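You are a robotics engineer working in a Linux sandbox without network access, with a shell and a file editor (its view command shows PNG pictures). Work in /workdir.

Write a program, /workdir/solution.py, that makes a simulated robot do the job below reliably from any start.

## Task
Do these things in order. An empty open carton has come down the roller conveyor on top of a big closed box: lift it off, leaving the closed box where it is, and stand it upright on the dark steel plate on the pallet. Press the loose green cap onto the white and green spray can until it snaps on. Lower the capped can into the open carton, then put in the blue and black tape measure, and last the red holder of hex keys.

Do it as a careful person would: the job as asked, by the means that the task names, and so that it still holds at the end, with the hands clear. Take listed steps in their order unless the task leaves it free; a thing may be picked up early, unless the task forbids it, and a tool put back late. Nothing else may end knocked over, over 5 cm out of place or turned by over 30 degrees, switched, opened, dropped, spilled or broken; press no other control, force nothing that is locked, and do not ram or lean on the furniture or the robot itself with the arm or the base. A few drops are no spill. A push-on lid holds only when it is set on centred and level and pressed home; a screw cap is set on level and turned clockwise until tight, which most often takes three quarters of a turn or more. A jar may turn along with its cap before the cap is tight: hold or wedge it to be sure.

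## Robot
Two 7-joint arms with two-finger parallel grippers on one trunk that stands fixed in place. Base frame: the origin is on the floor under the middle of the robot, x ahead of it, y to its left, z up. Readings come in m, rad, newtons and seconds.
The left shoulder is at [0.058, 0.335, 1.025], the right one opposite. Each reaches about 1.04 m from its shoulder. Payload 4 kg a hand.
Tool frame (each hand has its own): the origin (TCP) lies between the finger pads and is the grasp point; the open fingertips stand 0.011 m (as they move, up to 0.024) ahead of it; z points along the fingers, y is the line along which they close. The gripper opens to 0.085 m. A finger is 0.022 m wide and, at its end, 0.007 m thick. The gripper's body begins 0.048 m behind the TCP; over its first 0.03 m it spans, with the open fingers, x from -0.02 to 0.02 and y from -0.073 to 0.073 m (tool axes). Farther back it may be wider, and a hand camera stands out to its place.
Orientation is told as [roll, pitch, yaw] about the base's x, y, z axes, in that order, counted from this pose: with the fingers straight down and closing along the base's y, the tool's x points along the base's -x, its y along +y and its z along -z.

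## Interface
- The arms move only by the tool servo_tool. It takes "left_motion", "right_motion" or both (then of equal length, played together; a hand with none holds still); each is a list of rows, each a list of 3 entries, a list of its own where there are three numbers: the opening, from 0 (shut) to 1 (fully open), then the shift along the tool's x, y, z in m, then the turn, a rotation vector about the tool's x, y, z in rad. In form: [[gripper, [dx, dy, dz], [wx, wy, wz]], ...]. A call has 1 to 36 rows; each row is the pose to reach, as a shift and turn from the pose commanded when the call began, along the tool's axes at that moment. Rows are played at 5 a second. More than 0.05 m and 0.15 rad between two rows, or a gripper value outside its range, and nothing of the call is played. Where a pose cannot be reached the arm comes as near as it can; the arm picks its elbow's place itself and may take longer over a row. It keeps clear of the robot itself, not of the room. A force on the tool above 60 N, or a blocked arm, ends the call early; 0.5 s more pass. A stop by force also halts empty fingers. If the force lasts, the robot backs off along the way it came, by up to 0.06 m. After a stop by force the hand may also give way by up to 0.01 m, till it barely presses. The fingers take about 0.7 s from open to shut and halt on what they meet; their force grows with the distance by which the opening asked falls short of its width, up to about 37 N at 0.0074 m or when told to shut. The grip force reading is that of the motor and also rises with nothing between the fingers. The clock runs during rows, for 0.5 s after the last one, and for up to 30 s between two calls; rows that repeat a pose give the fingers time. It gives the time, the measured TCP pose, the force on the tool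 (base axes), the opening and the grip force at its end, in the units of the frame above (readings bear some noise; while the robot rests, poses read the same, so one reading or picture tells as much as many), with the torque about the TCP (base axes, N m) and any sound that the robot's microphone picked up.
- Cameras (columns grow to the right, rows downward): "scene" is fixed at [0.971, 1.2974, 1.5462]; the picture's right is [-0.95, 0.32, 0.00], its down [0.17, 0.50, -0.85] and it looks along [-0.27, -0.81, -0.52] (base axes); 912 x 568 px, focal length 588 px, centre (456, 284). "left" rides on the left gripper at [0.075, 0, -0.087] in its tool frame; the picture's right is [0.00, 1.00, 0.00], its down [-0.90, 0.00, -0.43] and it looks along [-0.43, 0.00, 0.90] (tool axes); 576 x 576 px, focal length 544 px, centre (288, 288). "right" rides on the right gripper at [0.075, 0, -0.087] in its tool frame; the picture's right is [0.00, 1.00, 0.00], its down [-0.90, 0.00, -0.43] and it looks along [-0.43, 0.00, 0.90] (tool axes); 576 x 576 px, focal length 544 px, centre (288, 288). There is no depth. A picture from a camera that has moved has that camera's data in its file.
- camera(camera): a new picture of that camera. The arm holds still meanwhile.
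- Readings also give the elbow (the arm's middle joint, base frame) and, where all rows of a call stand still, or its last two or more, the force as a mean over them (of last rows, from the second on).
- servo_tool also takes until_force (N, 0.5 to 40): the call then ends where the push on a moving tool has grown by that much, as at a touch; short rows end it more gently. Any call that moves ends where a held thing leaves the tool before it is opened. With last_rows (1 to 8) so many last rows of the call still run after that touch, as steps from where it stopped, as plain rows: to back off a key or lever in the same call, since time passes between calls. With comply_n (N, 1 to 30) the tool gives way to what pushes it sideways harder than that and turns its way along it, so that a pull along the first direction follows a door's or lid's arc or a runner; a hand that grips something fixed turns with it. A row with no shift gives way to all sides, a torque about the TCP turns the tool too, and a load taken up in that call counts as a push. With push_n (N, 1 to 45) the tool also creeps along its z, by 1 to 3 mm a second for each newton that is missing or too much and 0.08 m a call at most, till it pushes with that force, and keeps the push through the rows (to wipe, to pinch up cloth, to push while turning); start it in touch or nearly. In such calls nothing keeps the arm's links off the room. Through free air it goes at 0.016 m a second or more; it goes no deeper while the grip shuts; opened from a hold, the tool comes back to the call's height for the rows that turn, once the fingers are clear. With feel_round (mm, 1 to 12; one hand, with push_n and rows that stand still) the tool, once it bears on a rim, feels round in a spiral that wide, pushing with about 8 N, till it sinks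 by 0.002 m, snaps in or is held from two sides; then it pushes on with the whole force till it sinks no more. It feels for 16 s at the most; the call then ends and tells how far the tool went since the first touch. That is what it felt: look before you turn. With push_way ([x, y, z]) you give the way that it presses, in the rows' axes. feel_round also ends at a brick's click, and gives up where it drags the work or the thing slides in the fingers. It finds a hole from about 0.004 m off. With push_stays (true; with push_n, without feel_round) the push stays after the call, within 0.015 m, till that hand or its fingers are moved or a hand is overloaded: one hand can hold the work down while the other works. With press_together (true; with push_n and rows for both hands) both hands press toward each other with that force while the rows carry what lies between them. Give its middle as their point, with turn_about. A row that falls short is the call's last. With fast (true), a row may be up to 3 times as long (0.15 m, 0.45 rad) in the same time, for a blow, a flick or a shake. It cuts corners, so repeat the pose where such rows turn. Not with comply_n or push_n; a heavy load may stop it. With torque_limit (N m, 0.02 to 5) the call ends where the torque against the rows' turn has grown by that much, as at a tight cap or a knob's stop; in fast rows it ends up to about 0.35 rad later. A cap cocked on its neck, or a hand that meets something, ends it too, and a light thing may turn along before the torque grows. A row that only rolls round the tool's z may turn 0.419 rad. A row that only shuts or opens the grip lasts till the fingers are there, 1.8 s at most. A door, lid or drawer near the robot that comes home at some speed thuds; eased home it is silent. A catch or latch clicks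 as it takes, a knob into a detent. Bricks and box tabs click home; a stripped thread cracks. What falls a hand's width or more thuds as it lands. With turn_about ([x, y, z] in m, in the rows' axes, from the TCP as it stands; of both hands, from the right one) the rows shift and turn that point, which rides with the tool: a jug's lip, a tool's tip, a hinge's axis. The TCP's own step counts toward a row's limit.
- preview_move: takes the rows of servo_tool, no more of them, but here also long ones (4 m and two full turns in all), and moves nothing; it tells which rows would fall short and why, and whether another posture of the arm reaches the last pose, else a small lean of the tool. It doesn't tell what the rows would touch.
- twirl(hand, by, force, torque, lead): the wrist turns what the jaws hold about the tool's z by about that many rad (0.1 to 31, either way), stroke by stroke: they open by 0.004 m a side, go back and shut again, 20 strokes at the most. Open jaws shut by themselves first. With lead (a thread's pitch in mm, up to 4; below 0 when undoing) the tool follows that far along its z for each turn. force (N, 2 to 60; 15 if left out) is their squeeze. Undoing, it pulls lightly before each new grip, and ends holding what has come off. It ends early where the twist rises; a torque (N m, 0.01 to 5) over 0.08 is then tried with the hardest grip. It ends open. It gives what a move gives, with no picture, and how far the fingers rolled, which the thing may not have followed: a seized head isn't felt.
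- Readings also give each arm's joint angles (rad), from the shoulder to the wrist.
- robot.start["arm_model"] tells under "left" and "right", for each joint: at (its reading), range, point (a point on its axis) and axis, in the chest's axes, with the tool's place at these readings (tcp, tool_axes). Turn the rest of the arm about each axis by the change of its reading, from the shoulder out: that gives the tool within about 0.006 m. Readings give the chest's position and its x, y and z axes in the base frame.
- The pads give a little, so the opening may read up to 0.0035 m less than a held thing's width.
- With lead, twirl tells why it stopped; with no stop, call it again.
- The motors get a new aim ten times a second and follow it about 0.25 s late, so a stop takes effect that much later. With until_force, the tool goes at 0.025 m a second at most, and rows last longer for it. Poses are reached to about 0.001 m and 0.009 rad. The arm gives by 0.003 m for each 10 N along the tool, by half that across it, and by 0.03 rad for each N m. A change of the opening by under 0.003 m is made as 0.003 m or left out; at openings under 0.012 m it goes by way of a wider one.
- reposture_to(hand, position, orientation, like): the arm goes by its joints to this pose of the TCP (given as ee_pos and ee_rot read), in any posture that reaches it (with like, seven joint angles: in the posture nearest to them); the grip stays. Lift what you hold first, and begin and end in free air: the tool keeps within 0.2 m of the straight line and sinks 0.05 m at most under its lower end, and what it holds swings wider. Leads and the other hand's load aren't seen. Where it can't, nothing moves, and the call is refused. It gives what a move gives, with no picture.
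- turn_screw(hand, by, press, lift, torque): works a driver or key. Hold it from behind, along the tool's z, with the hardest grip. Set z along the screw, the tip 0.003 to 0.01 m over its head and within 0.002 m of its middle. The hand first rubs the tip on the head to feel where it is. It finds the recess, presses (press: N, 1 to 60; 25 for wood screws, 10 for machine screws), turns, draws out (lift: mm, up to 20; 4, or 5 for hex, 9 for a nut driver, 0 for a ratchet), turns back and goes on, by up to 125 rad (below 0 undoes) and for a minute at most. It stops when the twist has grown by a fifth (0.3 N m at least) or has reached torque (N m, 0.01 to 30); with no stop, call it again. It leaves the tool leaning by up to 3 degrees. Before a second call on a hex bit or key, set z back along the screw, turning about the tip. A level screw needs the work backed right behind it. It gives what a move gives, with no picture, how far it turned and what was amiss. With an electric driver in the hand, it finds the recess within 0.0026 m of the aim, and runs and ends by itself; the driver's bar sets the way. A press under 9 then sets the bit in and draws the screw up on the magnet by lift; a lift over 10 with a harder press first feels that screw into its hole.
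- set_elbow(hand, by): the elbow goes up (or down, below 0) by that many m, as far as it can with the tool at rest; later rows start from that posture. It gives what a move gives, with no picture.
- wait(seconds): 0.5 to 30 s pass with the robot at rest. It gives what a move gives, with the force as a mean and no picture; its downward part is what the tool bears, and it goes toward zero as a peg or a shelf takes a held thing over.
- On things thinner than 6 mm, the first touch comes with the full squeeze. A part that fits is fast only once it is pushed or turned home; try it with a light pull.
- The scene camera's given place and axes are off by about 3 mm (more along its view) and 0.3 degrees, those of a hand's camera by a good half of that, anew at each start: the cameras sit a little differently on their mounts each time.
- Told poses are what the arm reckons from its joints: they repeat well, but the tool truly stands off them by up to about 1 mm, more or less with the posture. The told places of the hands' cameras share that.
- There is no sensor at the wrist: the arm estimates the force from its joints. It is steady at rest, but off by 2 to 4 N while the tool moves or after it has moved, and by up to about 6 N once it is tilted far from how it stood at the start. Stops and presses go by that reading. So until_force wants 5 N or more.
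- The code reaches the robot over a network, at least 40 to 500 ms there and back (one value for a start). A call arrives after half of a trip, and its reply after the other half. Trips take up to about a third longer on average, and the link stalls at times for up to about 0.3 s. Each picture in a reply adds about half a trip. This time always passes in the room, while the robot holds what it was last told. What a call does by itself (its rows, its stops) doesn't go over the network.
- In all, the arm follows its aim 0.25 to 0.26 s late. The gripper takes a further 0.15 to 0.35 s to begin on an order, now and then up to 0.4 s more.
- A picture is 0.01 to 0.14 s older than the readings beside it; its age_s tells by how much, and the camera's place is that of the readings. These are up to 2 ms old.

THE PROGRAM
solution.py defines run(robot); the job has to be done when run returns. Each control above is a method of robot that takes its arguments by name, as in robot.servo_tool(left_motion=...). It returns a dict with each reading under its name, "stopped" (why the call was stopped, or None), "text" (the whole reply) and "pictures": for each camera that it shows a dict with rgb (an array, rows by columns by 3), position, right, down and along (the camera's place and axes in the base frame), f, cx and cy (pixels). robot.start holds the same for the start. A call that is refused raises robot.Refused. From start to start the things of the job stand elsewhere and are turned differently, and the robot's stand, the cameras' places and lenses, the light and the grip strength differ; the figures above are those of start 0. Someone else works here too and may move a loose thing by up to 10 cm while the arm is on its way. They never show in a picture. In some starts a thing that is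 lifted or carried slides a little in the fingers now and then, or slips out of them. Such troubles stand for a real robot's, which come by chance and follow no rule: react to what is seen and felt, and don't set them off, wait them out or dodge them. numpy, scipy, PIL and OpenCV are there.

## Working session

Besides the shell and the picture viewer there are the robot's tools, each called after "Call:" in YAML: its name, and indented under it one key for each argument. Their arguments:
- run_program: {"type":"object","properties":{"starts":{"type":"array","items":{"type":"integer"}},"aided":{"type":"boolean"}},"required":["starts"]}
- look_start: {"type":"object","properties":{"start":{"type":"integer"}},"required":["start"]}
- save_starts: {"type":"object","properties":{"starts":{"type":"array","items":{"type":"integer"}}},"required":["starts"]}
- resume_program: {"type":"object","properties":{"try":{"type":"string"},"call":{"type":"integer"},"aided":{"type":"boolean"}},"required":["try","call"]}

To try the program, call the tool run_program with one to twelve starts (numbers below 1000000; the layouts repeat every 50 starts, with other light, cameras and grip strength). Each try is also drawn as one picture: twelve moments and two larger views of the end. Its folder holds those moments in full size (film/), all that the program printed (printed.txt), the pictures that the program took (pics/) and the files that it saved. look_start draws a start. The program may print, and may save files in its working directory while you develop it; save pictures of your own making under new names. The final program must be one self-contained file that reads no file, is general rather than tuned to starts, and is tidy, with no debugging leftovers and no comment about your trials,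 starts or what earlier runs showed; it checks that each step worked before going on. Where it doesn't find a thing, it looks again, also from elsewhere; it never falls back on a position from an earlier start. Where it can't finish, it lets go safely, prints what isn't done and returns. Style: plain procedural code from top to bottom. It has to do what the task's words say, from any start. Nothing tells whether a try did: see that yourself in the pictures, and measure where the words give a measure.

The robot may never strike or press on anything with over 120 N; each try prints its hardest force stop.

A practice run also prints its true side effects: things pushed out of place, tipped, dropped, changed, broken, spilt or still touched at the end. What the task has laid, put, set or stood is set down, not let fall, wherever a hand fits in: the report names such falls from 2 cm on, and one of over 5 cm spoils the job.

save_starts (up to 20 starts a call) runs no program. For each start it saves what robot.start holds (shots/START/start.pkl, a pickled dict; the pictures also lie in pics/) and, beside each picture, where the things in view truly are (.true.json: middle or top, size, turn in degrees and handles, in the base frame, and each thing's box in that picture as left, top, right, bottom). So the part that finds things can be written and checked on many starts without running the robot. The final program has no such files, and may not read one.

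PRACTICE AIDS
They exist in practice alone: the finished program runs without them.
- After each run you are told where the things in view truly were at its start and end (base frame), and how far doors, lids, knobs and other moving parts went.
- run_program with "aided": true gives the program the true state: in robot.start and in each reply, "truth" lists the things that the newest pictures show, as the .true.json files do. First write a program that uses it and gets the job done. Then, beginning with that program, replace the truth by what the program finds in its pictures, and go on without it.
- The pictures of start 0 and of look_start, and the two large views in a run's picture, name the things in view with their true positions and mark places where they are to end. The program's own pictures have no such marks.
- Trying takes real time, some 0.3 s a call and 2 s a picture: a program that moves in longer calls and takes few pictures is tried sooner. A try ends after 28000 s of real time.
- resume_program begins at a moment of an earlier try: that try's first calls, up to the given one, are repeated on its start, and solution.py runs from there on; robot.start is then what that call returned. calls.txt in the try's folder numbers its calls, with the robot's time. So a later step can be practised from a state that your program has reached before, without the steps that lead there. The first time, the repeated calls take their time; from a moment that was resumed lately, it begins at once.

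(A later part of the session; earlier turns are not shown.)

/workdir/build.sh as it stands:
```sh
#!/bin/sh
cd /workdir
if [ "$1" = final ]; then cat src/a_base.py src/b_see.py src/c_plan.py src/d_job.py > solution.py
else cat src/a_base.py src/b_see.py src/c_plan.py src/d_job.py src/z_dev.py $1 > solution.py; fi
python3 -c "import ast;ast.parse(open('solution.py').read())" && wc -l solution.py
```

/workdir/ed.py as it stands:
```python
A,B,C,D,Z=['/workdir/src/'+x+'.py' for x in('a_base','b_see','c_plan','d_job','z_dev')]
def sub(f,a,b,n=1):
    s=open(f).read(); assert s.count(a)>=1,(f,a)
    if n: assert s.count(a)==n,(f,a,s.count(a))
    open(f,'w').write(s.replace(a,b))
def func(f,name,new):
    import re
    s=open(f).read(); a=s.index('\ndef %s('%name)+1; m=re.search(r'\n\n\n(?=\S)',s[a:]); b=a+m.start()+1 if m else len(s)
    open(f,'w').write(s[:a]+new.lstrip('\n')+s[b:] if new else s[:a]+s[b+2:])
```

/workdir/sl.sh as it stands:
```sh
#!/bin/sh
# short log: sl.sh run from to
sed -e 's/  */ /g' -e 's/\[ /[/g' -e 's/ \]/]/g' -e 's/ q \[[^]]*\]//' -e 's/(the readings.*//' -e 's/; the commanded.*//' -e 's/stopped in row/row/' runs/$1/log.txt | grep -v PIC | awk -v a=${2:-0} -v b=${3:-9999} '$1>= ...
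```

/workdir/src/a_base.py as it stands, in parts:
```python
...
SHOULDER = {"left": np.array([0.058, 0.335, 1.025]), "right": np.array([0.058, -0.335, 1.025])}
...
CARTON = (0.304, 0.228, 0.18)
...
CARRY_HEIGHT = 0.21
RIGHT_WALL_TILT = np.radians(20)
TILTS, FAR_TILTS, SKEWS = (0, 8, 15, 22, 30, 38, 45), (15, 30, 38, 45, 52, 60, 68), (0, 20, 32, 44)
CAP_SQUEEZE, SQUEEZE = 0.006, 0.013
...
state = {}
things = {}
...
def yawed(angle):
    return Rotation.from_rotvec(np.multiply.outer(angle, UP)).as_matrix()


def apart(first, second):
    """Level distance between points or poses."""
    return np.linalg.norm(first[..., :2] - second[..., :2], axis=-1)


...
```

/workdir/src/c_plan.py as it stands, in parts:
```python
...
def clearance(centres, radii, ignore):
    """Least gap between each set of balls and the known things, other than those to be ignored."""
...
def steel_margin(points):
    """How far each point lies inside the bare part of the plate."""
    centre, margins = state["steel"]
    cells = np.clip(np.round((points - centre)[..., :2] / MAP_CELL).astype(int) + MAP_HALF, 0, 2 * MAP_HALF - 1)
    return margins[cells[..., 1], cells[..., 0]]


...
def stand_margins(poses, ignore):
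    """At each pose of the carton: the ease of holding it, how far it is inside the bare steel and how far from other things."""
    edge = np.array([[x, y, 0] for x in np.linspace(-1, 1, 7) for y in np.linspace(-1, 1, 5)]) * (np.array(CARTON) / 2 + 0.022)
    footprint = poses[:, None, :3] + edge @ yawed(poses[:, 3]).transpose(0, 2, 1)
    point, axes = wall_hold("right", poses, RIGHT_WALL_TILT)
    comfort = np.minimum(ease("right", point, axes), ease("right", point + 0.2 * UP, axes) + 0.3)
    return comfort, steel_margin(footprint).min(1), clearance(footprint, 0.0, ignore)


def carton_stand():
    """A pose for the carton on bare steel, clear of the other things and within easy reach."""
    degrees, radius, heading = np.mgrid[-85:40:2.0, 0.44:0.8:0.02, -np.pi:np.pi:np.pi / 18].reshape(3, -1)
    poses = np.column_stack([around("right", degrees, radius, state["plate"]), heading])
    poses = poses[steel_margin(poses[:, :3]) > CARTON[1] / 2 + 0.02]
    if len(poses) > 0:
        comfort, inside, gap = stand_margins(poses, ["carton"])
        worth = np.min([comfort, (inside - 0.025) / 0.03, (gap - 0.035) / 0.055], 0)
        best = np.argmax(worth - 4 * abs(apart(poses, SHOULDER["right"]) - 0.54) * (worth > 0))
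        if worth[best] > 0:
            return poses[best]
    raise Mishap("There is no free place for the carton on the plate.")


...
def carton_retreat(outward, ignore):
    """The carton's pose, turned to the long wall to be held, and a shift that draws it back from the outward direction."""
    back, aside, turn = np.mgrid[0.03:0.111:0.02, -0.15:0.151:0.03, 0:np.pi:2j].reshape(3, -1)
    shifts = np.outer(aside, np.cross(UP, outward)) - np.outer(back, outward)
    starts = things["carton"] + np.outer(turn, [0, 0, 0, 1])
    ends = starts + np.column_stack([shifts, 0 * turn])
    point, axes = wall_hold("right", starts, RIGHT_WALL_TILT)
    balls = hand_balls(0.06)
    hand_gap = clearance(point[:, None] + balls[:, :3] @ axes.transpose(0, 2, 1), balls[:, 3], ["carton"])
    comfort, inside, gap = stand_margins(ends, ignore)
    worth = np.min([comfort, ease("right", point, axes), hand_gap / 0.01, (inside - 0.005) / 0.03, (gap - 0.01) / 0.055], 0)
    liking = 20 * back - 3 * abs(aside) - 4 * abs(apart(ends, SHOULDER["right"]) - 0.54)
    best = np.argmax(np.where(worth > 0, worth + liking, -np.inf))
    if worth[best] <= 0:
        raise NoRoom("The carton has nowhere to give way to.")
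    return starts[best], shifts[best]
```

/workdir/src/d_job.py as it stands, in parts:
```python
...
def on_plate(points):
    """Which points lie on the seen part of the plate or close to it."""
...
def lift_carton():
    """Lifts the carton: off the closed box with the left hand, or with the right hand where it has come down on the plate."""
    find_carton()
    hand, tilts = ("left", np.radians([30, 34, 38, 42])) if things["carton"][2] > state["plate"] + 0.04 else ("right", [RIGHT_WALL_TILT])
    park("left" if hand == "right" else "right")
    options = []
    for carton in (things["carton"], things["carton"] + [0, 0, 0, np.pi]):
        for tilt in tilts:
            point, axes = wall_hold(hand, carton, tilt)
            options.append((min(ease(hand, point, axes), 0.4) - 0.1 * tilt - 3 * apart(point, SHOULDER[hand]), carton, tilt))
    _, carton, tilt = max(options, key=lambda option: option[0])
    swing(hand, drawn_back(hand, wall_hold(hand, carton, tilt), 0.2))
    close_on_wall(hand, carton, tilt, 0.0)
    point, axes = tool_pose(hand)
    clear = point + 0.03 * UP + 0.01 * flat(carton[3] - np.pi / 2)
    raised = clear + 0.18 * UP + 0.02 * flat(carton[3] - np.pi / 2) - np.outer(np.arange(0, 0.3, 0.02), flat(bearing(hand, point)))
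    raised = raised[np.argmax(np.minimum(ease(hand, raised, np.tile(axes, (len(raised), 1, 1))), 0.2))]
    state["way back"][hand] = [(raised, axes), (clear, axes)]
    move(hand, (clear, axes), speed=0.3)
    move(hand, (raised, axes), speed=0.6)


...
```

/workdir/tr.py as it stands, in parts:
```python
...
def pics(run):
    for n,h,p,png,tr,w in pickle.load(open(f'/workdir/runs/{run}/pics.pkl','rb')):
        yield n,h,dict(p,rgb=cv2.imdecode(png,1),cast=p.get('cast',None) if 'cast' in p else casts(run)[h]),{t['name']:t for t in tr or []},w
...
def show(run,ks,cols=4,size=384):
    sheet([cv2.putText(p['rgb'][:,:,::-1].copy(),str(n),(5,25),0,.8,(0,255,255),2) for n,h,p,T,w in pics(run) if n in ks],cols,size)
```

```bash
cd /workdir && python3 - <<'E'
from ed import *
sub(C,'''    edge = np.array([[x, y, 0] for x in np.linspace(-1, 1, 7) for y in np.linspace(-1, 1, 5)]) * (np.array(CARTON) / 2 + 0.022)
    footprint = poses[:, None, :3] + edge @ yawed(poses[:, 3]).transpose(0, 2, 1)
''','''    grid = np.array([[x, y, 0] for x in np.linspace(-1, 1, 7) for y in np.linspace(-1, 1, 5)])
    foot, flaps = (poses[:, None, :3] + grid * (np.array(CARTON) / 2 + flare) @ yawed(poses[:, 3]).transpose(0, 2, 1)
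                   for flare in (0.0, 0.022))
''')
sub(C,'steel_margin(footprint).min(1), clearance(footprint, 0.0, ignore)','steel_margin(foot).min(1), clearance(flaps, 0.0, ignore)')
sub(C,'(inside - 0.025) / 0.03, (gap - 0.035) / 0.055], 0)\n        best = np.argmax(worth - 4 * abs(apart(poses, SHOULDER["right"]) - 0.54) * (worth > 0))',
 '(inside - 0.048) / 0.03, (gap - 0.035) / 0.055], 0)\n        liking = np.minimum(inside, 0.11) - 4 * abs(apart(poses, SHOULDER["right"]) - 0.54)\n        best = np.argmax(np.where(worth > 0, worth + liking, -np.inf))')
sub(C,'np.mgrid[0.03:0.111:0.02, -0.15:0.151:0.03, 0:np.pi:2j]','np.mgrid[0.03:0.091:0.01, -0.15:0.151:0.03, 0:np.pi:2j]')
sub(C,'(inside - 0.005) / 0.03, (gap - 0.01) / 0.055], 0)\n    liking = 20 * back','(inside - 0.008) / 0.02, (gap - 0.01) / 0.055], 0)\n    liking = 50 * back')
E
python3 mkres.py 034_start18 102 'carton,capped can,tape,key holder' 'attempt(again,pack,"tape","lying tape") and attempt(pack,"key holder")' 'things["tape"][:2]=.462,-.709' && ./build.sh z_st.py; python3 tm.py
```

```text
tape 0.030530613804469628 [ 0.9877  0.1564 -0.    ]
(array([ 0.289 , -0.826 ,  0.728 ,  4.8695]), array([-0.0546, -0.039 ,  0.    ]))
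key holder 0.39322986548531935 [ 0.9877  0.1564 -0.    ]
(array([ 0.289 , -0.826 ,  0.728 ,  4.8695]), array([-0.0546, -0.039 ,  0.    ]))
1327 solution.py
 4 r0.72 h -75|cap t 8 1.0|cap t15 0.9 ( -7 -6)|tap t22 1.0 (  2  2)|FETCH t30 s0 1.0 r0.60 key t 8 0.2 (  7 -4)|
 5 r0.62 h -23|cap t 0 1.0|cap t 0 0.8 ( -8  5)|tap t 8 1.0 (  5 -3)|key t 0 0.5 ( -2 -4)|
15 r0.66 h -77|cap t 8 1.0|cap t 8 0.9 ( -7 -6)|tap t30 1.0 ( -1  4)|FETCH t30 s-44 0.2 r0.60 key t 0 1.0 (  7 -4)|
34 r0.72 h -73|cap t30 0.9|cap t30 0.9 ( -7 -6)|tap t30 1.0 (  8  4)|FETCH t60 s-44 0.5 r0.60 key t38 0.4 ( -2  5)|
43 r0.58 h   1|cap t 0 1.0|cap t 0 0.8 ( -8 -5)|tap t 0 1.0 (  4 -4)|key t30 0.4 (  9  5)|
4.713876485824585
```

Call:
resume_program:
  try: "runs/034_start18"
  call: 98
  aided: true

```text
start 18: the program ran to its end; ended at 412 s after 106 calls; force stops 0; side effects: none; picture: runs/035_start18/film.png
truly, at the start (base frame, m): open cardboard box middle [0.922, 0.478, 0.93], turned -135.0 degrees; steel plate top [0.63, -0.912, 0.728], turned -135.0 degrees; chain lube can middle [0.431, -0.467, 0.809], turned -141.0 degrees; tape measure middle [0.541, -0.453, 0.761], turned 30.0 degrees; hex key set middle [0.743, -0.45, 0.742], turned -69.0 degrees; cardboard box middle [0.926, 0.477, 0.695], turned -135.0 degrees
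truly, at the end (base frame, m): open cardboard box middle [0.241, -0.836, 0.818], turned 98.0 degrees; steel plate top [0.63, -0.912, 0.728], turned -135.0 degrees; chain lube can middle [0.269, -0.747, 0.815], turned -163.0 degrees; tape measure middle [0.208, -0.885, 0.75], turned -125.0 degrees; hex key set middle [0.29, -0.875, 0.748], turned -127.0 degrees; cardboard box middle [0.926, 0.477, 0.695], turned -135.0 degrees; lid middle [0.269, -0.747, 0.887], turned 178.0 degrees
resumed
The tape is nowhere to be seen.
The tape is nowhere to be seen.
True
```

```bash
cd /workdir && T=$(grep "nowhere" runs/035_start18/log.txt | awk '{print $1}' | tail -1); ./sl.sh 035_start18 $(python3 -c "print($T-32)") $(python3 -c "print($T+45)") | head -60
```

```text
 290.0 #46 repos r 0 [0.819 -0.401 1.143] w0.0853/0 F [2. 2. -1.] 
 292.2 #48 repos r 0 [0.719 -0.717 1.143] w0.0853/0 F [1. 2. -1.] 
 295.4 #50 repos r 0 [0.286 -0.826 1.249] w0.0853/0 F [0. -1. 0.] 
 295.4 detect carton 0.48 [0.286 -0.827 0.728 1.734] err [-2.7 -1.2 0.] yaw 0 tilt 0
 299.9 #52 repos r 0 [0.159 -0.779 1.071] w0.0853/0 F [0. 1. 1.] 
 301.2 #53 servo r 1 [0.159 -0.779 1.071] w0.0605/0 F [-0. 1. 1.] 
 302.2 #54 servo r 2 [0.163 -0.802 1.007] w0.0605/0 F [1. 1. -0.] 
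 302.2 refit carton 0.61 [0.29 -0.83 0.728 4.875] err [0.7 -3.6 0.] yaw 0 tilt 0
 303.8 #56 servo r 3 [0.17 -0.828 0.945] w0.0605/0 F [-0. 1. 1.] 
 307.1 #57 servo r 13 [0.173 -0.849 0.884] w0.0605/0 F [1. 2. 1.] 
 308.7 #58 servo r 1 [0.173 -0.849 0.884] w0.0135/30 F [-2. 0. 2.] 
 311.9 #59 servo r 13 [0.124 -0.857 0.884] w0.0135/30 F [3. 2. 0.] 
 313.3 #60 servo r 1 [0.124 -0.857 0.884] w0.0600/0 F [1. 1. -0.] 
 314.7 #61 servo r 4 [0.118 -0.822 0.978] w0.0600/0 F [0. 1. -1.] 
 316.1 #62 servo r 1 [0.118 -0.823 0.978] w0.0848/0 F [0. 1. -0.] 
 319.6 #63 repos r 0 [0.238 -0.834 1.248] w0.0848/0 F [0. 1. 1.] 
 319.6 detect carton 0.48 [0.239 -0.837 0.728 1.713] err [-2.5 -1.3 0.] yaw 0 tilt 0
 319.6 MISHAP The tape is nowhere to be seen.
 321.2 #65 repos r 0 [0.24 -0.837 1.249] w0.0848/0 F [-0. 1. 0.] 
 321.2 detect carton 0.48 [0.239 -0.838 0.728 1.714] err [-2.7 -1.5 0.] yaw 0 tilt 0
 324.8 #67 repos r 0 [0.464 -0.712 1.169] w0.0848/0 F [0. 1. -0.] 
 324.8 detect tape 0.15 [0.416 -0.704 0.728 0.215] err [10.5 -13.8 0.] yaw 74 tilt 90
 324.8 detect lying tape 0.44 [0.406 -0.688 0.728 2.047] err [-0.3 2.4 0.] yaw -1 tilt 90
 329.1 #69 repos r 0 [0.408 -0.689 1.001] w0.0848/0 F [0. -0. -0.] 
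 329.1 detect tape 0.21 [0.414 -0.708 0.728 0.387] err [8.2 -17.8 0.] yaw 84 tilt 90
 329.1 detect lying tape 0.44 [0.406 -0.688 0.728 2.068] err [0.3 1.8 0.] yaw 0 tilt 90
 329.1 hold lying tape [0. 0. 0. 4.712] tilt 0 worth 0.16
 334.1 #71 servo r 11 [0.406 -0.689 0.978] w0.0848/0 F [0. 0. 1.] 
 334.1 refit lying tape 0.49 [0.407 -0.688 0.728 2.041] err [0.8 2.4 0.] yaw -1 tilt 90
 336.0 #73 servo r 4 [0.407 -0.687 0.828] w0.0848/0 F [-0. -0. 1.] 
 336.0 refit lying tape 0.45 [0.407 -0.688 0.728 2.043] err [0.8 2.1 0.] yaw -1 tilt 90
 337.3 #75 servo r 1 [0.407 -0.689 0.827] w0.0848/0 F [0. 2. 1.] 
 340.9 #76 servo r 15 [0.407 -0.688 0.753] w0.0848/0 F [0. -1. 2.] 
 342.1 #77 servo r 1 [0.406 -0.688 0.752] w0.0720/30 F [0. -1. 1.] 
 343.4 #78 servo r 3 [0.406 -0.688 0.797] w0.0720/30 F [1. -0. -2.] 
 348.0 #79 servo r 17 [0.209 -0.886 0.968] w0.0720/30 F [-0. -0. -2.] 
 355.9 #80 servo r 36 [0.209 -0.886 0.789] w0.0720/30 F [0. -0. -2.] 
 357.3 #81 servo r 4 [0.209 -0.887 0.77] w0.0720/30 F [2. 0. -2.] 
 359.6 #82 servo r 18 [0.209 -0.886 0.758] w0.0720/30 F [1. 1. -1.] row 8 (right hand): the force on the tool changed by as m
 361.0 #83 servo r 1 [0.209 -0.886 0.758] w0.0853/0 F [1. 1. 0.] 
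 363.5 #84 servo r 9 [0.208 -0.888 0.967] w0.0853/0 F [-1. -1. 0.] 
 364.3 #85 servo r 1 [0.208 -0.887 0.978] w0.0853/0 F [0. -1. 1.] 
```

View /workdir/runs/035_start18/film.png

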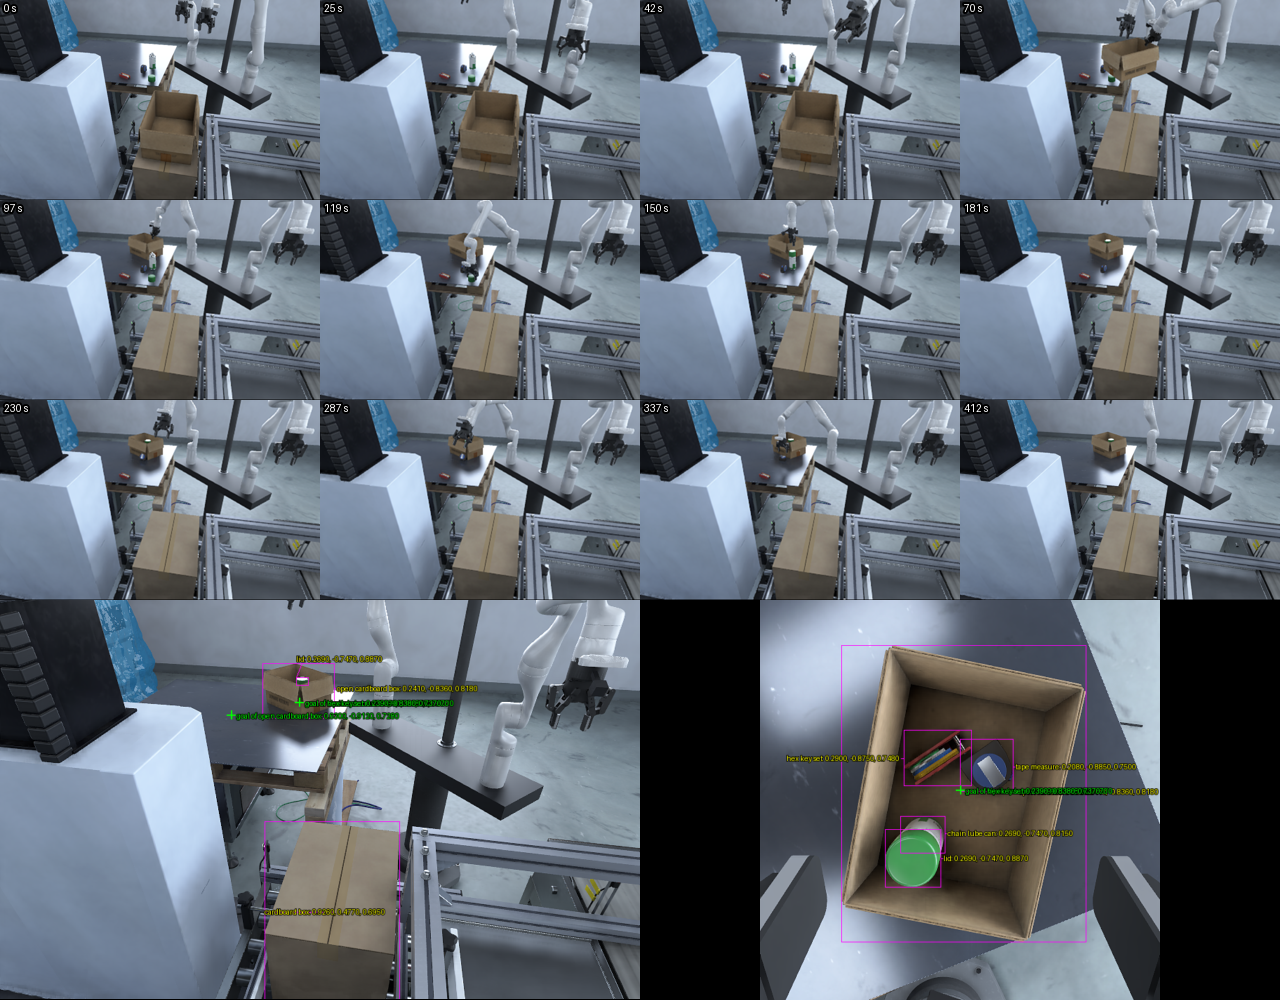

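```bash
cd /workdir && python3 - <<'E'
from ed import *
sub(D,'''    hand, tilts = ("left", np.radians([30, 34, 38, 42])) if things["carton"][2] > state["plate"] + 0.04 else ("right", [RIGHT_WALL_TILT])
''','''    hand, tilts = ("right", [RIGHT_WALL_TILT]) if on_plate(things["carton"][None])[0] else ("left", LEFT_WALL_TILTS)
''')
sub(A,'RIGHT_WALL_TILT = np.radians(20)\n','LEFT_WALL_TILTS, RIGHT_WALL_TILT = np.radians([30, 34, 38, 42]), np.radians(20)\n')
E
./build.sh
```

```text
1312 solution.py
```

Call:
run_program:
  starts: [50,51,52,53,54,55,56,57,58,59,60,61]
  aided: true

```text
start 50: the program ran to its end; ended at 344 s after 146 calls; force stops 0; side effects: none; picture: runs/036_start50/film.png
truly, at the start (base frame, m): open cardboard box middle [0.922, 0.478, 0.93], turned -135.0 degrees; steel plate top [0.63, -0.912, 0.728], turned -135.0 degrees; chain lube can middle [0.424, -0.376, 0.809], turned 140.0 degrees; tape measure middle [0.712, -0.416, 0.761], turned -97.0 degrees; hex key set middle [0.508, -0.457, 0.742], turned 40.0 degrees; cardboard box middle [0.926, 0.477, 0.695], turned -135.0 degrees
truly, at the end (base frame, m): open cardboard box middle [0.357, -0.776, 0.818], turned 79.0 degrees; steel plate top [0.63, -0.912, 0.728], turned -135.0 degrees; chain lube can middle [0.324, -0.684, 0.815], turned 84.0 degrees; tape measure middle [0.323, -0.812, 0.767], turned 125.0 degrees; hex key set middle [0.388, -0.76, 0.748], turned -100.0 degrees; cardboard box middle [0.926, 0.477, 0.695], turned -135.0 degrees; lid middle [0.324, -0.684, 0.887], turned 155.0 degrees
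The carton slipped out of the right hand.
All done.

start 51: the program ran to its end; ended at 269 s after 123 calls; force stops 0; side effects: none; picture: runs/036_start51/film.png
truly, at the start (base frame, m): open cardboard box middle [0.922, 0.407, 0.93], turned -135.0 degrees; steel plate top [0.63, -0.983, 0.728], turned -135.0 degrees; chain lube can middle [0.453, -0.566, 0.809], turned 7.0 degrees; tape measure middle [0.764, -0.466, 0.761], turned 107.0 degrees; hex key set middle [0.652, -0.571, 0.742], turned 106.0 degrees; cardboard box middle [0.926, 0.407, 0.695], turned -135.0 degrees
truly, at the end (base frame, m): open cardboard box middle [0.321, -0.805, 0.818], turned 129.0 degrees; steel plate top [0.63, -0.983, 0.728], turned -135.0 degrees; chain lube can middle [0.235, -0.77, 0.815], turned -59.0 degrees; tape measure middle [0.342, -0.884, 0.767], turned 84.0 degrees; hex key set middle [0.331, -0.781, 0.748], turned 129.0 degrees; cardboard box middle [0.926, 0.407, 0.695], turned -135.0 degrees; lid middle [0.235, -0.77, 0.888], turned 129.0 degrees
All done.

start 52: the program ran to its end; ended at 330 s after 142 calls; force stops 0; side effects: none; picture: runs/036_start52/film.png
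truly, at the start (base frame, m): open cardboard box middle [0.922, 0.478, 0.93], turned -135.0 degrees; steel plate top [0.63, -0.912, 0.728], turned -135.0 degrees; chain lube can middle [0.506, -0.539, 0.809], turned -80.0 degrees; tape measure middle [0.851, -0.486, 0.761], turned -113.0 degrees; hex key set middle [0.734, -0.591, 0.742], turned -25.0 degrees; cardboard box middle [0.926, 0.477, 0.695], turned -135.0 degrees
truly, at the end (base frame, m): open cardboard box middle [0.374, -0.78, 0.818], turned 139.0 degrees; steel plate top [0.63, -0.912, 0.728], turned -135.0 degrees; chain lube can middle [0.284, -0.763, 0.815], turned -135.0 degrees; tape measure middle [0.384, -0.838, 0.767], turned -175.0 degrees; hex key set middle [0.394, -0.759, 0.748], turned -131.0 degrees; cardboard box middle [0.926, 0.477, 0.695], turned -135.0 degrees; lid middle [0.284, -0.763, 0.887], turned 125.0 degrees
All done.

start 53: the program ran to its end; ended at 255 s after 124 calls; force stops 0; side effects: none; picture: runs/036_start53/film.png
truly, at the start (base frame, m): open cardboard box middle [0.887, 0.442, 0.93], turned -135.0 degrees; steel plate top [0.594, -0.948, 0.728], turned -135.0 degrees; chain lube can middle [0.518, -0.609, 0.809], turned 93.0 degrees; tape measure middle [0.798, -0.507, 0.761], turned -172.0 degrees; hex key set middle [0.696, -0.624, 0.742], turned 148.0 degrees; cardboard box middle [0.89, 0.442, 0.695], turned -135.0 degrees
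truly, at the end (base frame, m): open cardboard box middle [0.319, -0.8, 0.818], turned 119.0 degrees; steel plate top [0.594, -0.948, 0.728], turned -135.0 degrees; chain lube can middle [0.318, -0.713, 0.815], turned 107.0 degrees; tape measure middle [0.361, -0.849, 0.767], turned 74.0 degrees; hex key set middle [0.294, -0.801, 0.748], turned 119.0 degrees; cardboard box middle [0.89, 0.442, 0.695], turned -135.0 degrees; lid middle [0.318, -0.713, 0.887], turned -152.0 degrees
All done.

start 54: the program ran to its end; ended at 289 s after 143 calls; force stops 0; side effects: none; picture: runs/036_start54/film.png
truly, at the start (base frame, m): open cardboard box middle [0.364, 0.84, 0.93], turned -90.0 degrees; steel plate top [1.14, -0.35, 0.728], turned -90.0 degrees; chain lube can middle [0.598, -0.154, 0.809], turned -11.0 degrees; tape measure middle [0.724, -0.151, 0.761], turned -15.0 degrees; hex key set middle [0.884, -0.205, 0.742], turned -164.0 degrees; cardboard box middle [0.367, 0.842, 0.695], turned -90.0 degrees
truly, at the end (base frame, m): open cardboard box middle [0.762, -0.499, 0.818], turned 89.0 degrees; steel plate top [1.14, -0.35, 0.728], turned -90.0 degrees; chain lube can middle [0.702, -0.429, 0.815], turned -28.0 degrees; tape measure middle [0.784, -0.513, 0.767], turned -1.0 degrees; hex key set middle [0.728, -0.565, 0.748], turned 179.0 degrees; cardboard box middle [0.367, 0.842, 0.695], turned -90.0 degrees; lid middle [0.702, -0.429, 0.887], turned -123.0 degrees
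All done.

start 55: the program ran to its end; ended at 370 s after 160 calls; force stops 0; side effects: none; picture: runs/036_start55/film.png
truly, at the start (base frame, m): open cardboard box middle [0.887, 0.443, 0.93], turned -135.0 degrees; steel plate top [0.594, -0.947, 0.728], turned -135.0 degrees; chain lube can middle [0.305, -0.561, 0.809], turned 46.0 degrees; tape measure middle [0.519, -0.437, 0.761], turned -92.0 degrees; hex key set middle [0.422, -0.589, 0.742], turned 57.0 degrees; cardboard box middle [0.89, 0.442, 0.695], turned -135.0 degrees
truly, at the end (base frame, m): open cardboard box middle [0.296, -0.888, 0.818], turned 69.0 degrees; steel plate top [0.594, -0.947, 0.728], turned -135.0 degrees; chain lube can middle [0.281, -0.795, 0.815], turned 25.0 degrees; tape measure middle [0.259, -0.94, 0.767], turned -65.0 degrees; hex key set middle [0.319, -0.886, 0.748], turned 69.0 degrees; cardboard box middle [0.89, 0.442, 0.695], turned -135.0 degrees; lid middle [0.281, -0.795, 0.887], turned 151.0 degrees
The cap slipped out of the right hand.
The tape slipped out of the right hand.
All done.

start 56: the program ran to its end; ended at 263 s after 123 calls; force stops 0; side effects: none; picture: runs/036_start56/film.png
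truly, at the start (base frame, m): open cardboard box middle [0.922, 0.478, 0.93], turned -135.0 degrees; steel plate top [0.629, -0.912, 0.728], turned -135.0 degrees; chain lube can middle [0.528, -0.371, 0.809], turned 62.0 degrees; tape measure middle [0.657, -0.528, 0.761], turned 171.0 degrees; hex key set middle [0.466, -0.552, 0.742], turned -125.0 degrees; cardboard box middle [0.926, 0.477, 0.695], turned -135.0 degrees
truly, at the end (base frame, m): open cardboard box middle [0.305, -0.815, 0.818], turned 119.0 degrees; steel plate top [0.629, -0.912, 0.728], turned -135.0 degrees; chain lube can middle [0.23, -0.766, 0.815], turned -44.0 degrees; tape measure middle [0.299, -0.868, 0.767], turned 165.0 degrees; hex key set middle [0.318, -0.792, 0.748], turned 119.0 degrees; cardboard box middle [0.926, 0.477, 0.695], turned -135.0 degrees; lid middle [0.23, -0.766, 0.887], turned 107.0 degrees
All done.

start 57: the program ran to its end; ended at 291 s after 147 calls; force stops 0; side effects: none; picture: runs/036_start57/film.png
truly, at the start (base frame, m): open cardboard box middle [0.922, 0.478, 0.93], turned -135.0 degrees; steel plate top [0.63, -0.912, 0.728], turned -135.0 degrees; chain lube can middle [0.379, -0.428, 0.809], turned 177.0 degrees; tape measure middle [0.752, -0.476, 0.761], turned -11.0 degrees; hex key set middle [0.702, -0.331, 0.742], turned -88.0 degrees; cardboard box middle [0.926, 0.477, 0.695], turned -135.0 degrees
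truly, at the end (base frame, m): open cardboard box middle [0.353, -0.811, 0.818], turned 79.0 degrees; steel plate top [0.63, -0.912, 0.728], turned -135.0 degrees; chain lube can middle [0.422, -0.437, 0.809], turned 174.0 degrees; tape measure middle [0.752, -0.476, 0.761], turned -11.0 degrees; hex key set middle [0.702, -0.331, 0.742], turned -88.0 degrees; cardboard box middle [0.926, 0.477, 0.695], turned -135.0 degrees
The right arm stopped in row 3 (right hand): the held thing left the tool; the commanded pose is now the measured one.
The cap met the can too early.
The cap met the can too early.
The cap met the can too early.
The cap met the can too early.
The cap met the can too early.
The cap met the can too early.
The cap met the can too early.
The cap met the can too early.
The cap met the can too early.
Not done: capping the can, packing the can, packing the tape measure, packing the hex keys

start 58: the program ran to its end; ended at 272 s after 131 calls; force stops 0; side effects: none; picture: runs/036_start58/film.png
truly, at the start (base frame, m): open cardboard box middle [0.922, 0.478, 0.93], turned -135.0 degrees; steel plate top [0.63, -0.912, 0.728], turned -135.0 degrees; chain lube can middle [0.401, -0.374, 0.809], turned -83.0 degrees; tape measure middle [0.602, -0.402, 0.761], turned -35.0 degrees; hex key set middle [0.446, -0.617, 0.742], turned 85.0 degrees; cardboard box middle [0.926, 0.477, 0.695], turned -135.0 degrees
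truly, at the end (base frame, m): open cardboard box middle [0.294, -0.895, 0.818], turned 69.0 degrees; steel plate top [0.63, -0.912, 0.728], turned -135.0 degrees; chain lube can middle [0.274, -0.801, 0.815], turned -148.0 degrees; tape measure middle [0.247, -0.922, 0.767], turned -66.0 degrees; hex key set middle [0.314, -0.898, 0.748], turned 70.0 degrees; cardboard box middle [0.926, 0.477, 0.695], turned -135.0 degrees; lid middle [0.274, -0.801, 0.887], turned 148.0 degrees
All done.

start 59: the program ran to its end; ended at 272 s after 126 calls; force stops 0; side effects: none; picture: runs/036_start59/film.png
truly, at the start (base frame, m): open cardboard box middle [0.922, 0.407, 0.93], turned -135.0 degrees; steel plate top [0.629, -0.983, 0.728], turned -135.0 degrees; chain lube can middle [0.477, -0.469, 0.809], turned -93.0 degrees; tape measure middle [0.68, -0.383, 0.761], turned 59.0 degrees; hex key set middle [0.633, -0.623, 0.742], turned -4.0 degrees; cardboard box middle [0.926, 0.407, 0.695], turned -135.0 degrees
truly, at the end (base frame, m): open cardboard box middle [0.361, -0.794, 0.818], turned 139.0 degrees; steel plate top [0.629, -0.983, 0.728], turned -135.0 degrees; chain lube can middle [0.269, -0.781, 0.815], turned -164.0 degrees; tape measure middle [0.366, -0.851, 0.767], turned 4.0 degrees; hex key set middle [0.378, -0.782, 0.748], turned -41.0 degrees; cardboard box middle [0.926, 0.407, 0.695], turned -135.0 degrees; lid middle [0.269, -0.781, 0.887], turned 137.0 degrees
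All done.

start 60: the program ran to its end; ended at 274 s after 123 calls; force stops 0; side effects: none; picture: runs/036_start60/film.png
truly, at the start (base frame, m): open cardboard box middle [0.922, 0.478, 0.93], turned -135.0 degrees; steel plate top [0.63, -0.912, 0.728], turned -135.0 degrees; chain lube can middle [0.533, -0.411, 0.809], turned 10.0 degrees; tape measure middle [0.71, -0.526, 0.761], turned 167.0 degrees; hex key set middle [0.659, -0.353, 0.742], turned -135.0 degrees; cardboard box middle [0.926, 0.477, 0.695], turned -135.0 degrees
truly, at the end (base frame, m): open cardboard box middle [0.322, -0.813, 0.818], turned 89.0 degrees; steel plate top [0.63, -0.912, 0.728], turned -135.0 degrees; chain lube can middle [0.367, -0.732, 0.815], turned -19.0 degrees; tape measure middle [0.343, -0.866, 0.767], turned 45.0 degrees; hex key set middle [0.302, -0.8, 0.748], turned 90.0 degrees; cardboard box middle [0.926, 0.477, 0.695], turned -135.0 degrees; lid middle [0.367, -0.732, 0.887], turned 167.0 degrees
All done.

start 61: the program ran to its end; ended at 294 s after 143 calls; force stops 0; side effects: none; picture: runs/036_start61/film.png
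truly, at the start (base frame, m): open cardboard box middle [0.922, 0.478, 0.93], turned -135.0 degrees; steel plate top [0.63, -0.912, 0.728], turned -135.0 degrees; chain lube can middle [0.559, -0.435, 0.809], turned 125.0 degrees; tape measure middle [0.746, -0.459, 0.761], turned 98.0 degrees; hex key set middle [0.601, -0.568, 0.742], turned 140.0 degrees; cardboard box middle [0.926, 0.477, 0.695], turned -135.0 degrees
truly, at the end (base frame, m): open cardboard box middle [0.327, -0.818, 0.818], turned 109.0 degrees; steel plate top [0.63, -0.912, 0.728], turned -135.0 degrees; chain lube can middle [0.342, -0.728, 0.815], turned 114.0 degrees; tape measure middle [0.359, -0.876, 0.767], turned 64.0 degrees; hex key set middle [0.3, -0.818, 0.748], turned 109.0 degrees; cardboard box middle [0.926, 0.477, 0.695], turned -135.0 degrees; lid middle [0.342, -0.728, 0.887], turned -174.0 degrees
The tape slipped out of the right hand.
All done.
```

```bash
cd /workdir && ./sl.sh 036_start57 100 160 150 | head -60; python3 - <<'E'
from tr import *
P=list(pics('036_start57')); ks=[n for n,*_ in P]; print(ks)
for n,h,p,T,w in P[8:18]: print(n,T.get('lid'),T.get('chain lube can'))
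show('036_start57',ks[9:17])
E
```

```text
 100.4 #43 servo r 7 [0.237 -0.767 0.903] w0.0152/43 F [1. 0. 0.] 
 104.6 #44 servo r 18 [0.238 -0.767 0.873] w0.0152/43 F [0. 1. 1.] row 18 (right hand): the force on the tool changed by as much as was asked
 107.8 #45 servo r 1 [0.237 -0.767 0.873] w0.0601/0 F [-0. 0. -1.] 
 109.2 #46 servo r 4 [0.243 -0.733 0.967] w0.0601/0 F [1. -1. 0.] 
 109.9 #47 servo r 1 [0.243 -0.734 0.985] w0.0601/0 F [1. 0. -2.] 
 111.3 #48 servo r 1 [0.243 -0.734 0.985] w0.0852/0 F [1. 0. -1.] 
 114.8 #49 repos r 0 [0.352 -0.788 1.255] w0.0852/0 F [-1. 1. -2.] 
 114.8 detect carton 0.53 [0.351 -0.809 0.735 1.383] err [-2.4 2.1 6.5] yaw 0 tilt 0
 114.8 STEP cap_can
 114.8 hold cap [0. 0. 0. 0.262] tilt 0 worth 1.00
 120.2 #51 servo r 16 [0.571 -0.257 0.985] w0.0852/0 F [0. 1. 1.] 
 120.2 refit cap 0.65 [0.575 -0.258 0.735 0.] err [2. 3.7 6.5] yaw -0 tilt 0
 122.0 #53 servo r 4 [0.575 -0.258 0.838] w0.0852/0 F [-0. 1. 1.] 
 122.0 refit cap 0.74 [0.573 -0.259 0.728 0.] err [0. 3.2 0.2] yaw -0 tilt 0
 122.0 plate err 0.2
 124.0 #55 servo r 1 [0.574 -0.259 0.832] w0.0852/0 F [0. -1. -0.] 
 127.8 #56 servo r 16 [0.573 -0.258 0.757] w0.0852/0 F [-1. 1. -0.] 
 129.2 #57 servo r 1 [0.573 -0.258 0.758] w0.0580/36 F [-2. 1. 2.] 
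 130.2 #58 servo r 3 [0.573 -0.259 0.798] w0.0608/15 F [-2. 1. -0.] row 3 (right hand): the held thing left the tool
 130.2 MISHAP The right arm row 3 (right hand): the held thing left the tool
 132.8 #59 servo r 6 [0.573 -0.259 0.971] w0.0612/10 F [0. 2. -1.] 
 136.8 #60 repos r 0 [0.231 -0.385 1.164] w0.0612/10 F [0. 0. -2.] 
 136.8 detect can 0.45 [0.381 -0.428 0.728 0.] err [2. 0.3 0.2] yaw 0 tilt 0
 136.8 detect capped can 0.12 [0.296 -0.411 0.728 0.] err [-82.5 17.5 0.2] yaw 0 tilt 0
 136.8 detect fallen can 0.22 [0.354 -0.417 0.728 2.775] err [-24.6 10.8 0.2] yaw -18 tilt 0
 140.5 #62 repos r 0 [0.269 -0.396 1.127] w0.0612/10 F [-0. 1. -1.] 
 140.5 detect can 0.38 [0.38 -0.428 0.728 0.] err [1. 0.5 0.2] yaw 0 tilt 0
 140.5 detect capped can 0.04 [0.364 -0.419 0.728 0.] err [-15.3 9. 0.2] yaw 0 tilt 0
 140.5 detect fallen can 0.13 [0.366 -0.446 0.728 0.325] err [-13.3 -18. 0.2] yaw 22 tilt 0
 145.1 #64 servo r 10 [0.339 -0.416 1.] w0.0612/10 F [-0. 1. 0.] 
 145.1 refit cap 0.38 [0.327 -0.413 0.969 0.] err [-8.8 2.7 21.4] yaw -0 tilt 0
 145.1 refit can 0.57 [0.381 -0.427 0.728 0.] err [1.5 0.7 0.2] yaw 0 tilt 0
 147.8 #66 servo r 4 [0.392 -0.431 0.939] w0.0647/28 F [-0. 1. -0.] 
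 150.0 #67 servo r 7 [0.392 -0.431 0.911] w0.0647/29 F [-2. 2. 1.] row 7 (right hand): the force on the tool changed by as much as was asked
 150.0 MISHAP The cap met the can too early.
 151.0 #68 servo r 2 [0.392 -0.431 0.972] w0.0647/30 F [0. 0. -2.] 
 154.0 #69 repos r 0 [0.228 -0.384 1.165] w0.0647/29 F [-0. 1. -2.] 
 154.0 detect can 0.48 [0.388 -0.429 0.728 0.] err [1.6 0.4 0.2] yaw 0 tilt 0
 154.0 detect capped can 0.01 [0.312 -0.429 0.728 0.] err [-74.1 0.3 0.2] yaw 0 tilt 0
 154.0 detect fallen can 0.24 [0.361 -0.423 0.728 2.928] err [-25. 6.1 0.2] yaw -9 tilt 0
 157.2 #71 repos r 0 [0.275 -0.396 1.126] w0.0647/29 F [0. 1. -0.] 
 157.2 detect can 0.38 [0.384 -0.428 0.728 0.] err [-2.3 1.4 0.2] yaw 0 tilt 0
 157.2 detect capped can 0.02 [0.37 -0.42 0.728 0.] err [-16.4 9.1 0.2] yaw 0 tilt 0
 157.2 detect fallen can 0.14 [0.375 -0.453 0.728 0.481] err [-11. -23.9 0.2] yaw 31 tilt 0
[4, 6, 8, 10, 12, 14, 21, 23, 26, 35, 50, 52, 54, 61, 63, 65, 70, 72, 74, 79, 81, 83, 88, 90, 92, 97, 99, 101, 106, 108, 110, 115, 117, 119, 124, 126, 128, 133, 135, 137]
26 None {'name': 'chain lube can', 'centre': [0.379, -0.428, 0.809], 'size': [0.066, 0.066, 0.162], 'yaw': 177.0, 'tilt': 0, 'foot_top_z': [0.728, 0.889]}
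35 None {'name': 'chain lube can', 'centre': [0.379, -0.428, 0.809], 'size': [0.066, 0.066, 0.162], 'yaw': 177.0, 'tilt': 0, 'foot_top_z': [0.728, 0.889]}
50 None {'name': 'chain lube can', 'centre': [0.379, -0.428, 0.809], 'size': [0.066, 0.066, 0.162], 'yaw': 177.0, 'tilt': 0, 'foot_top_z': [0.728, 0.889]}
52 {'name': 'lid', 'centre': [0.573, -0.262, 0.751], 'size': [0.066, 0.066, 0.046], 'yaw': -135.0, 'tilt': 0, 'foot_top_z': [0.728, 0.773]} {'name': 'chain lube can', 'centre': [0.379, -0.428, 0.809], 'size': [0.066, 0.066, 0.162], 'yaw': 177.0, 'tilt': 0, 'foot_top_z': [0.728, 0.889]}
54 {'name': 'lid', 'centre': [0.573, -0.262, 0.751], 'size': [0.066, 0.066, 0.046], 'yaw': -135.0, 'tilt': 0, 'foot_top_z': [0.728, 0.773]} {'name': 'chain lube can', 'centre': [0.379, -0.428, 0.809], 'size': [0.066, 0.066, 0.162], 'yaw': 177.0, 'tilt': 0, 'foot_top_z': [0.728, 0.889]}
61 {'name': 'lid', 'centre': [0.243, -0.388, 1.137], 'size': [0.066, 0.066, 0.046], 'yaw': -159.0, 'tilt': 29, 'foot_top_z': [1.095, 1.179]} {'name': 'chain lube can', 'centre': [0.379, -0.428, 0.809], 'size': [0.066, 0.066, 0.162], 'yaw': 177.0, 'tilt': 0, 'foot_top_z': [0.728, 0.889]}
63 {'name': 'lid', 'centre': [0.281, -0.399, 1.1], 'size': [0.066, 0.066, 0.046], 'yaw': -159.0, 'tilt': 29, 'foot_top_z': [1.058, 1.142]} {'name': 'chain lube can', 'centre': [0.379, -0.428, 0.809], 'size': [0.066, 0.066, 0.162], 'yaw': 177.0, 'tilt': 0, 'foot_top_z': [0.728, 0.889]}
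65 {'name': 'lid', 'centre': [0.336, -0.416, 0.971], 'size': [0.066, 0.066, 0.046], 'yaw': -162.0, 'tilt': 0, 'foot_top_z': [0.948, 0.994]} {'name': 'chain lube can', 'centre': [0.379, -0.428, 0.809], 'size': [0.066, 0.066, 0.162], 'yaw': 177.0, 'tilt': 0, 'foot_top_z': [0.728, 0.889]}
70 {'name': 'lid', 'centre': [0.239, -0.387, 1.138], 'size': [0.066, 0.066, 0.046], 'yaw': -159.0, 'tilt': 28, 'foot_top_z': [1.097, 1.179]} {'name': 'chain lube can', 'centre': [0.386, -0.429, 0.809], 'size': [0.066, 0.066, 0.162], 'yaw': 177.0, 'tilt': 0, 'foot_top_z': [0.728, 0.889]}
72 {'name': 'lid', 'centre': [0.286, -0.399, 1.1], 'size': [0.066, 0.066, 0.046], 'yaw': -159.0, 'tilt': 28, 'foot_top_z': [1.059, 1.142]} {'name': 'chain lube can', 'centre': [0.386, -0.429, 0.809], 'size': [0.066, 0.066, 0.162], 'yaw': 177.0, 'tilt': 0, 'foot_top_z': [0.728, 0.889]}
```

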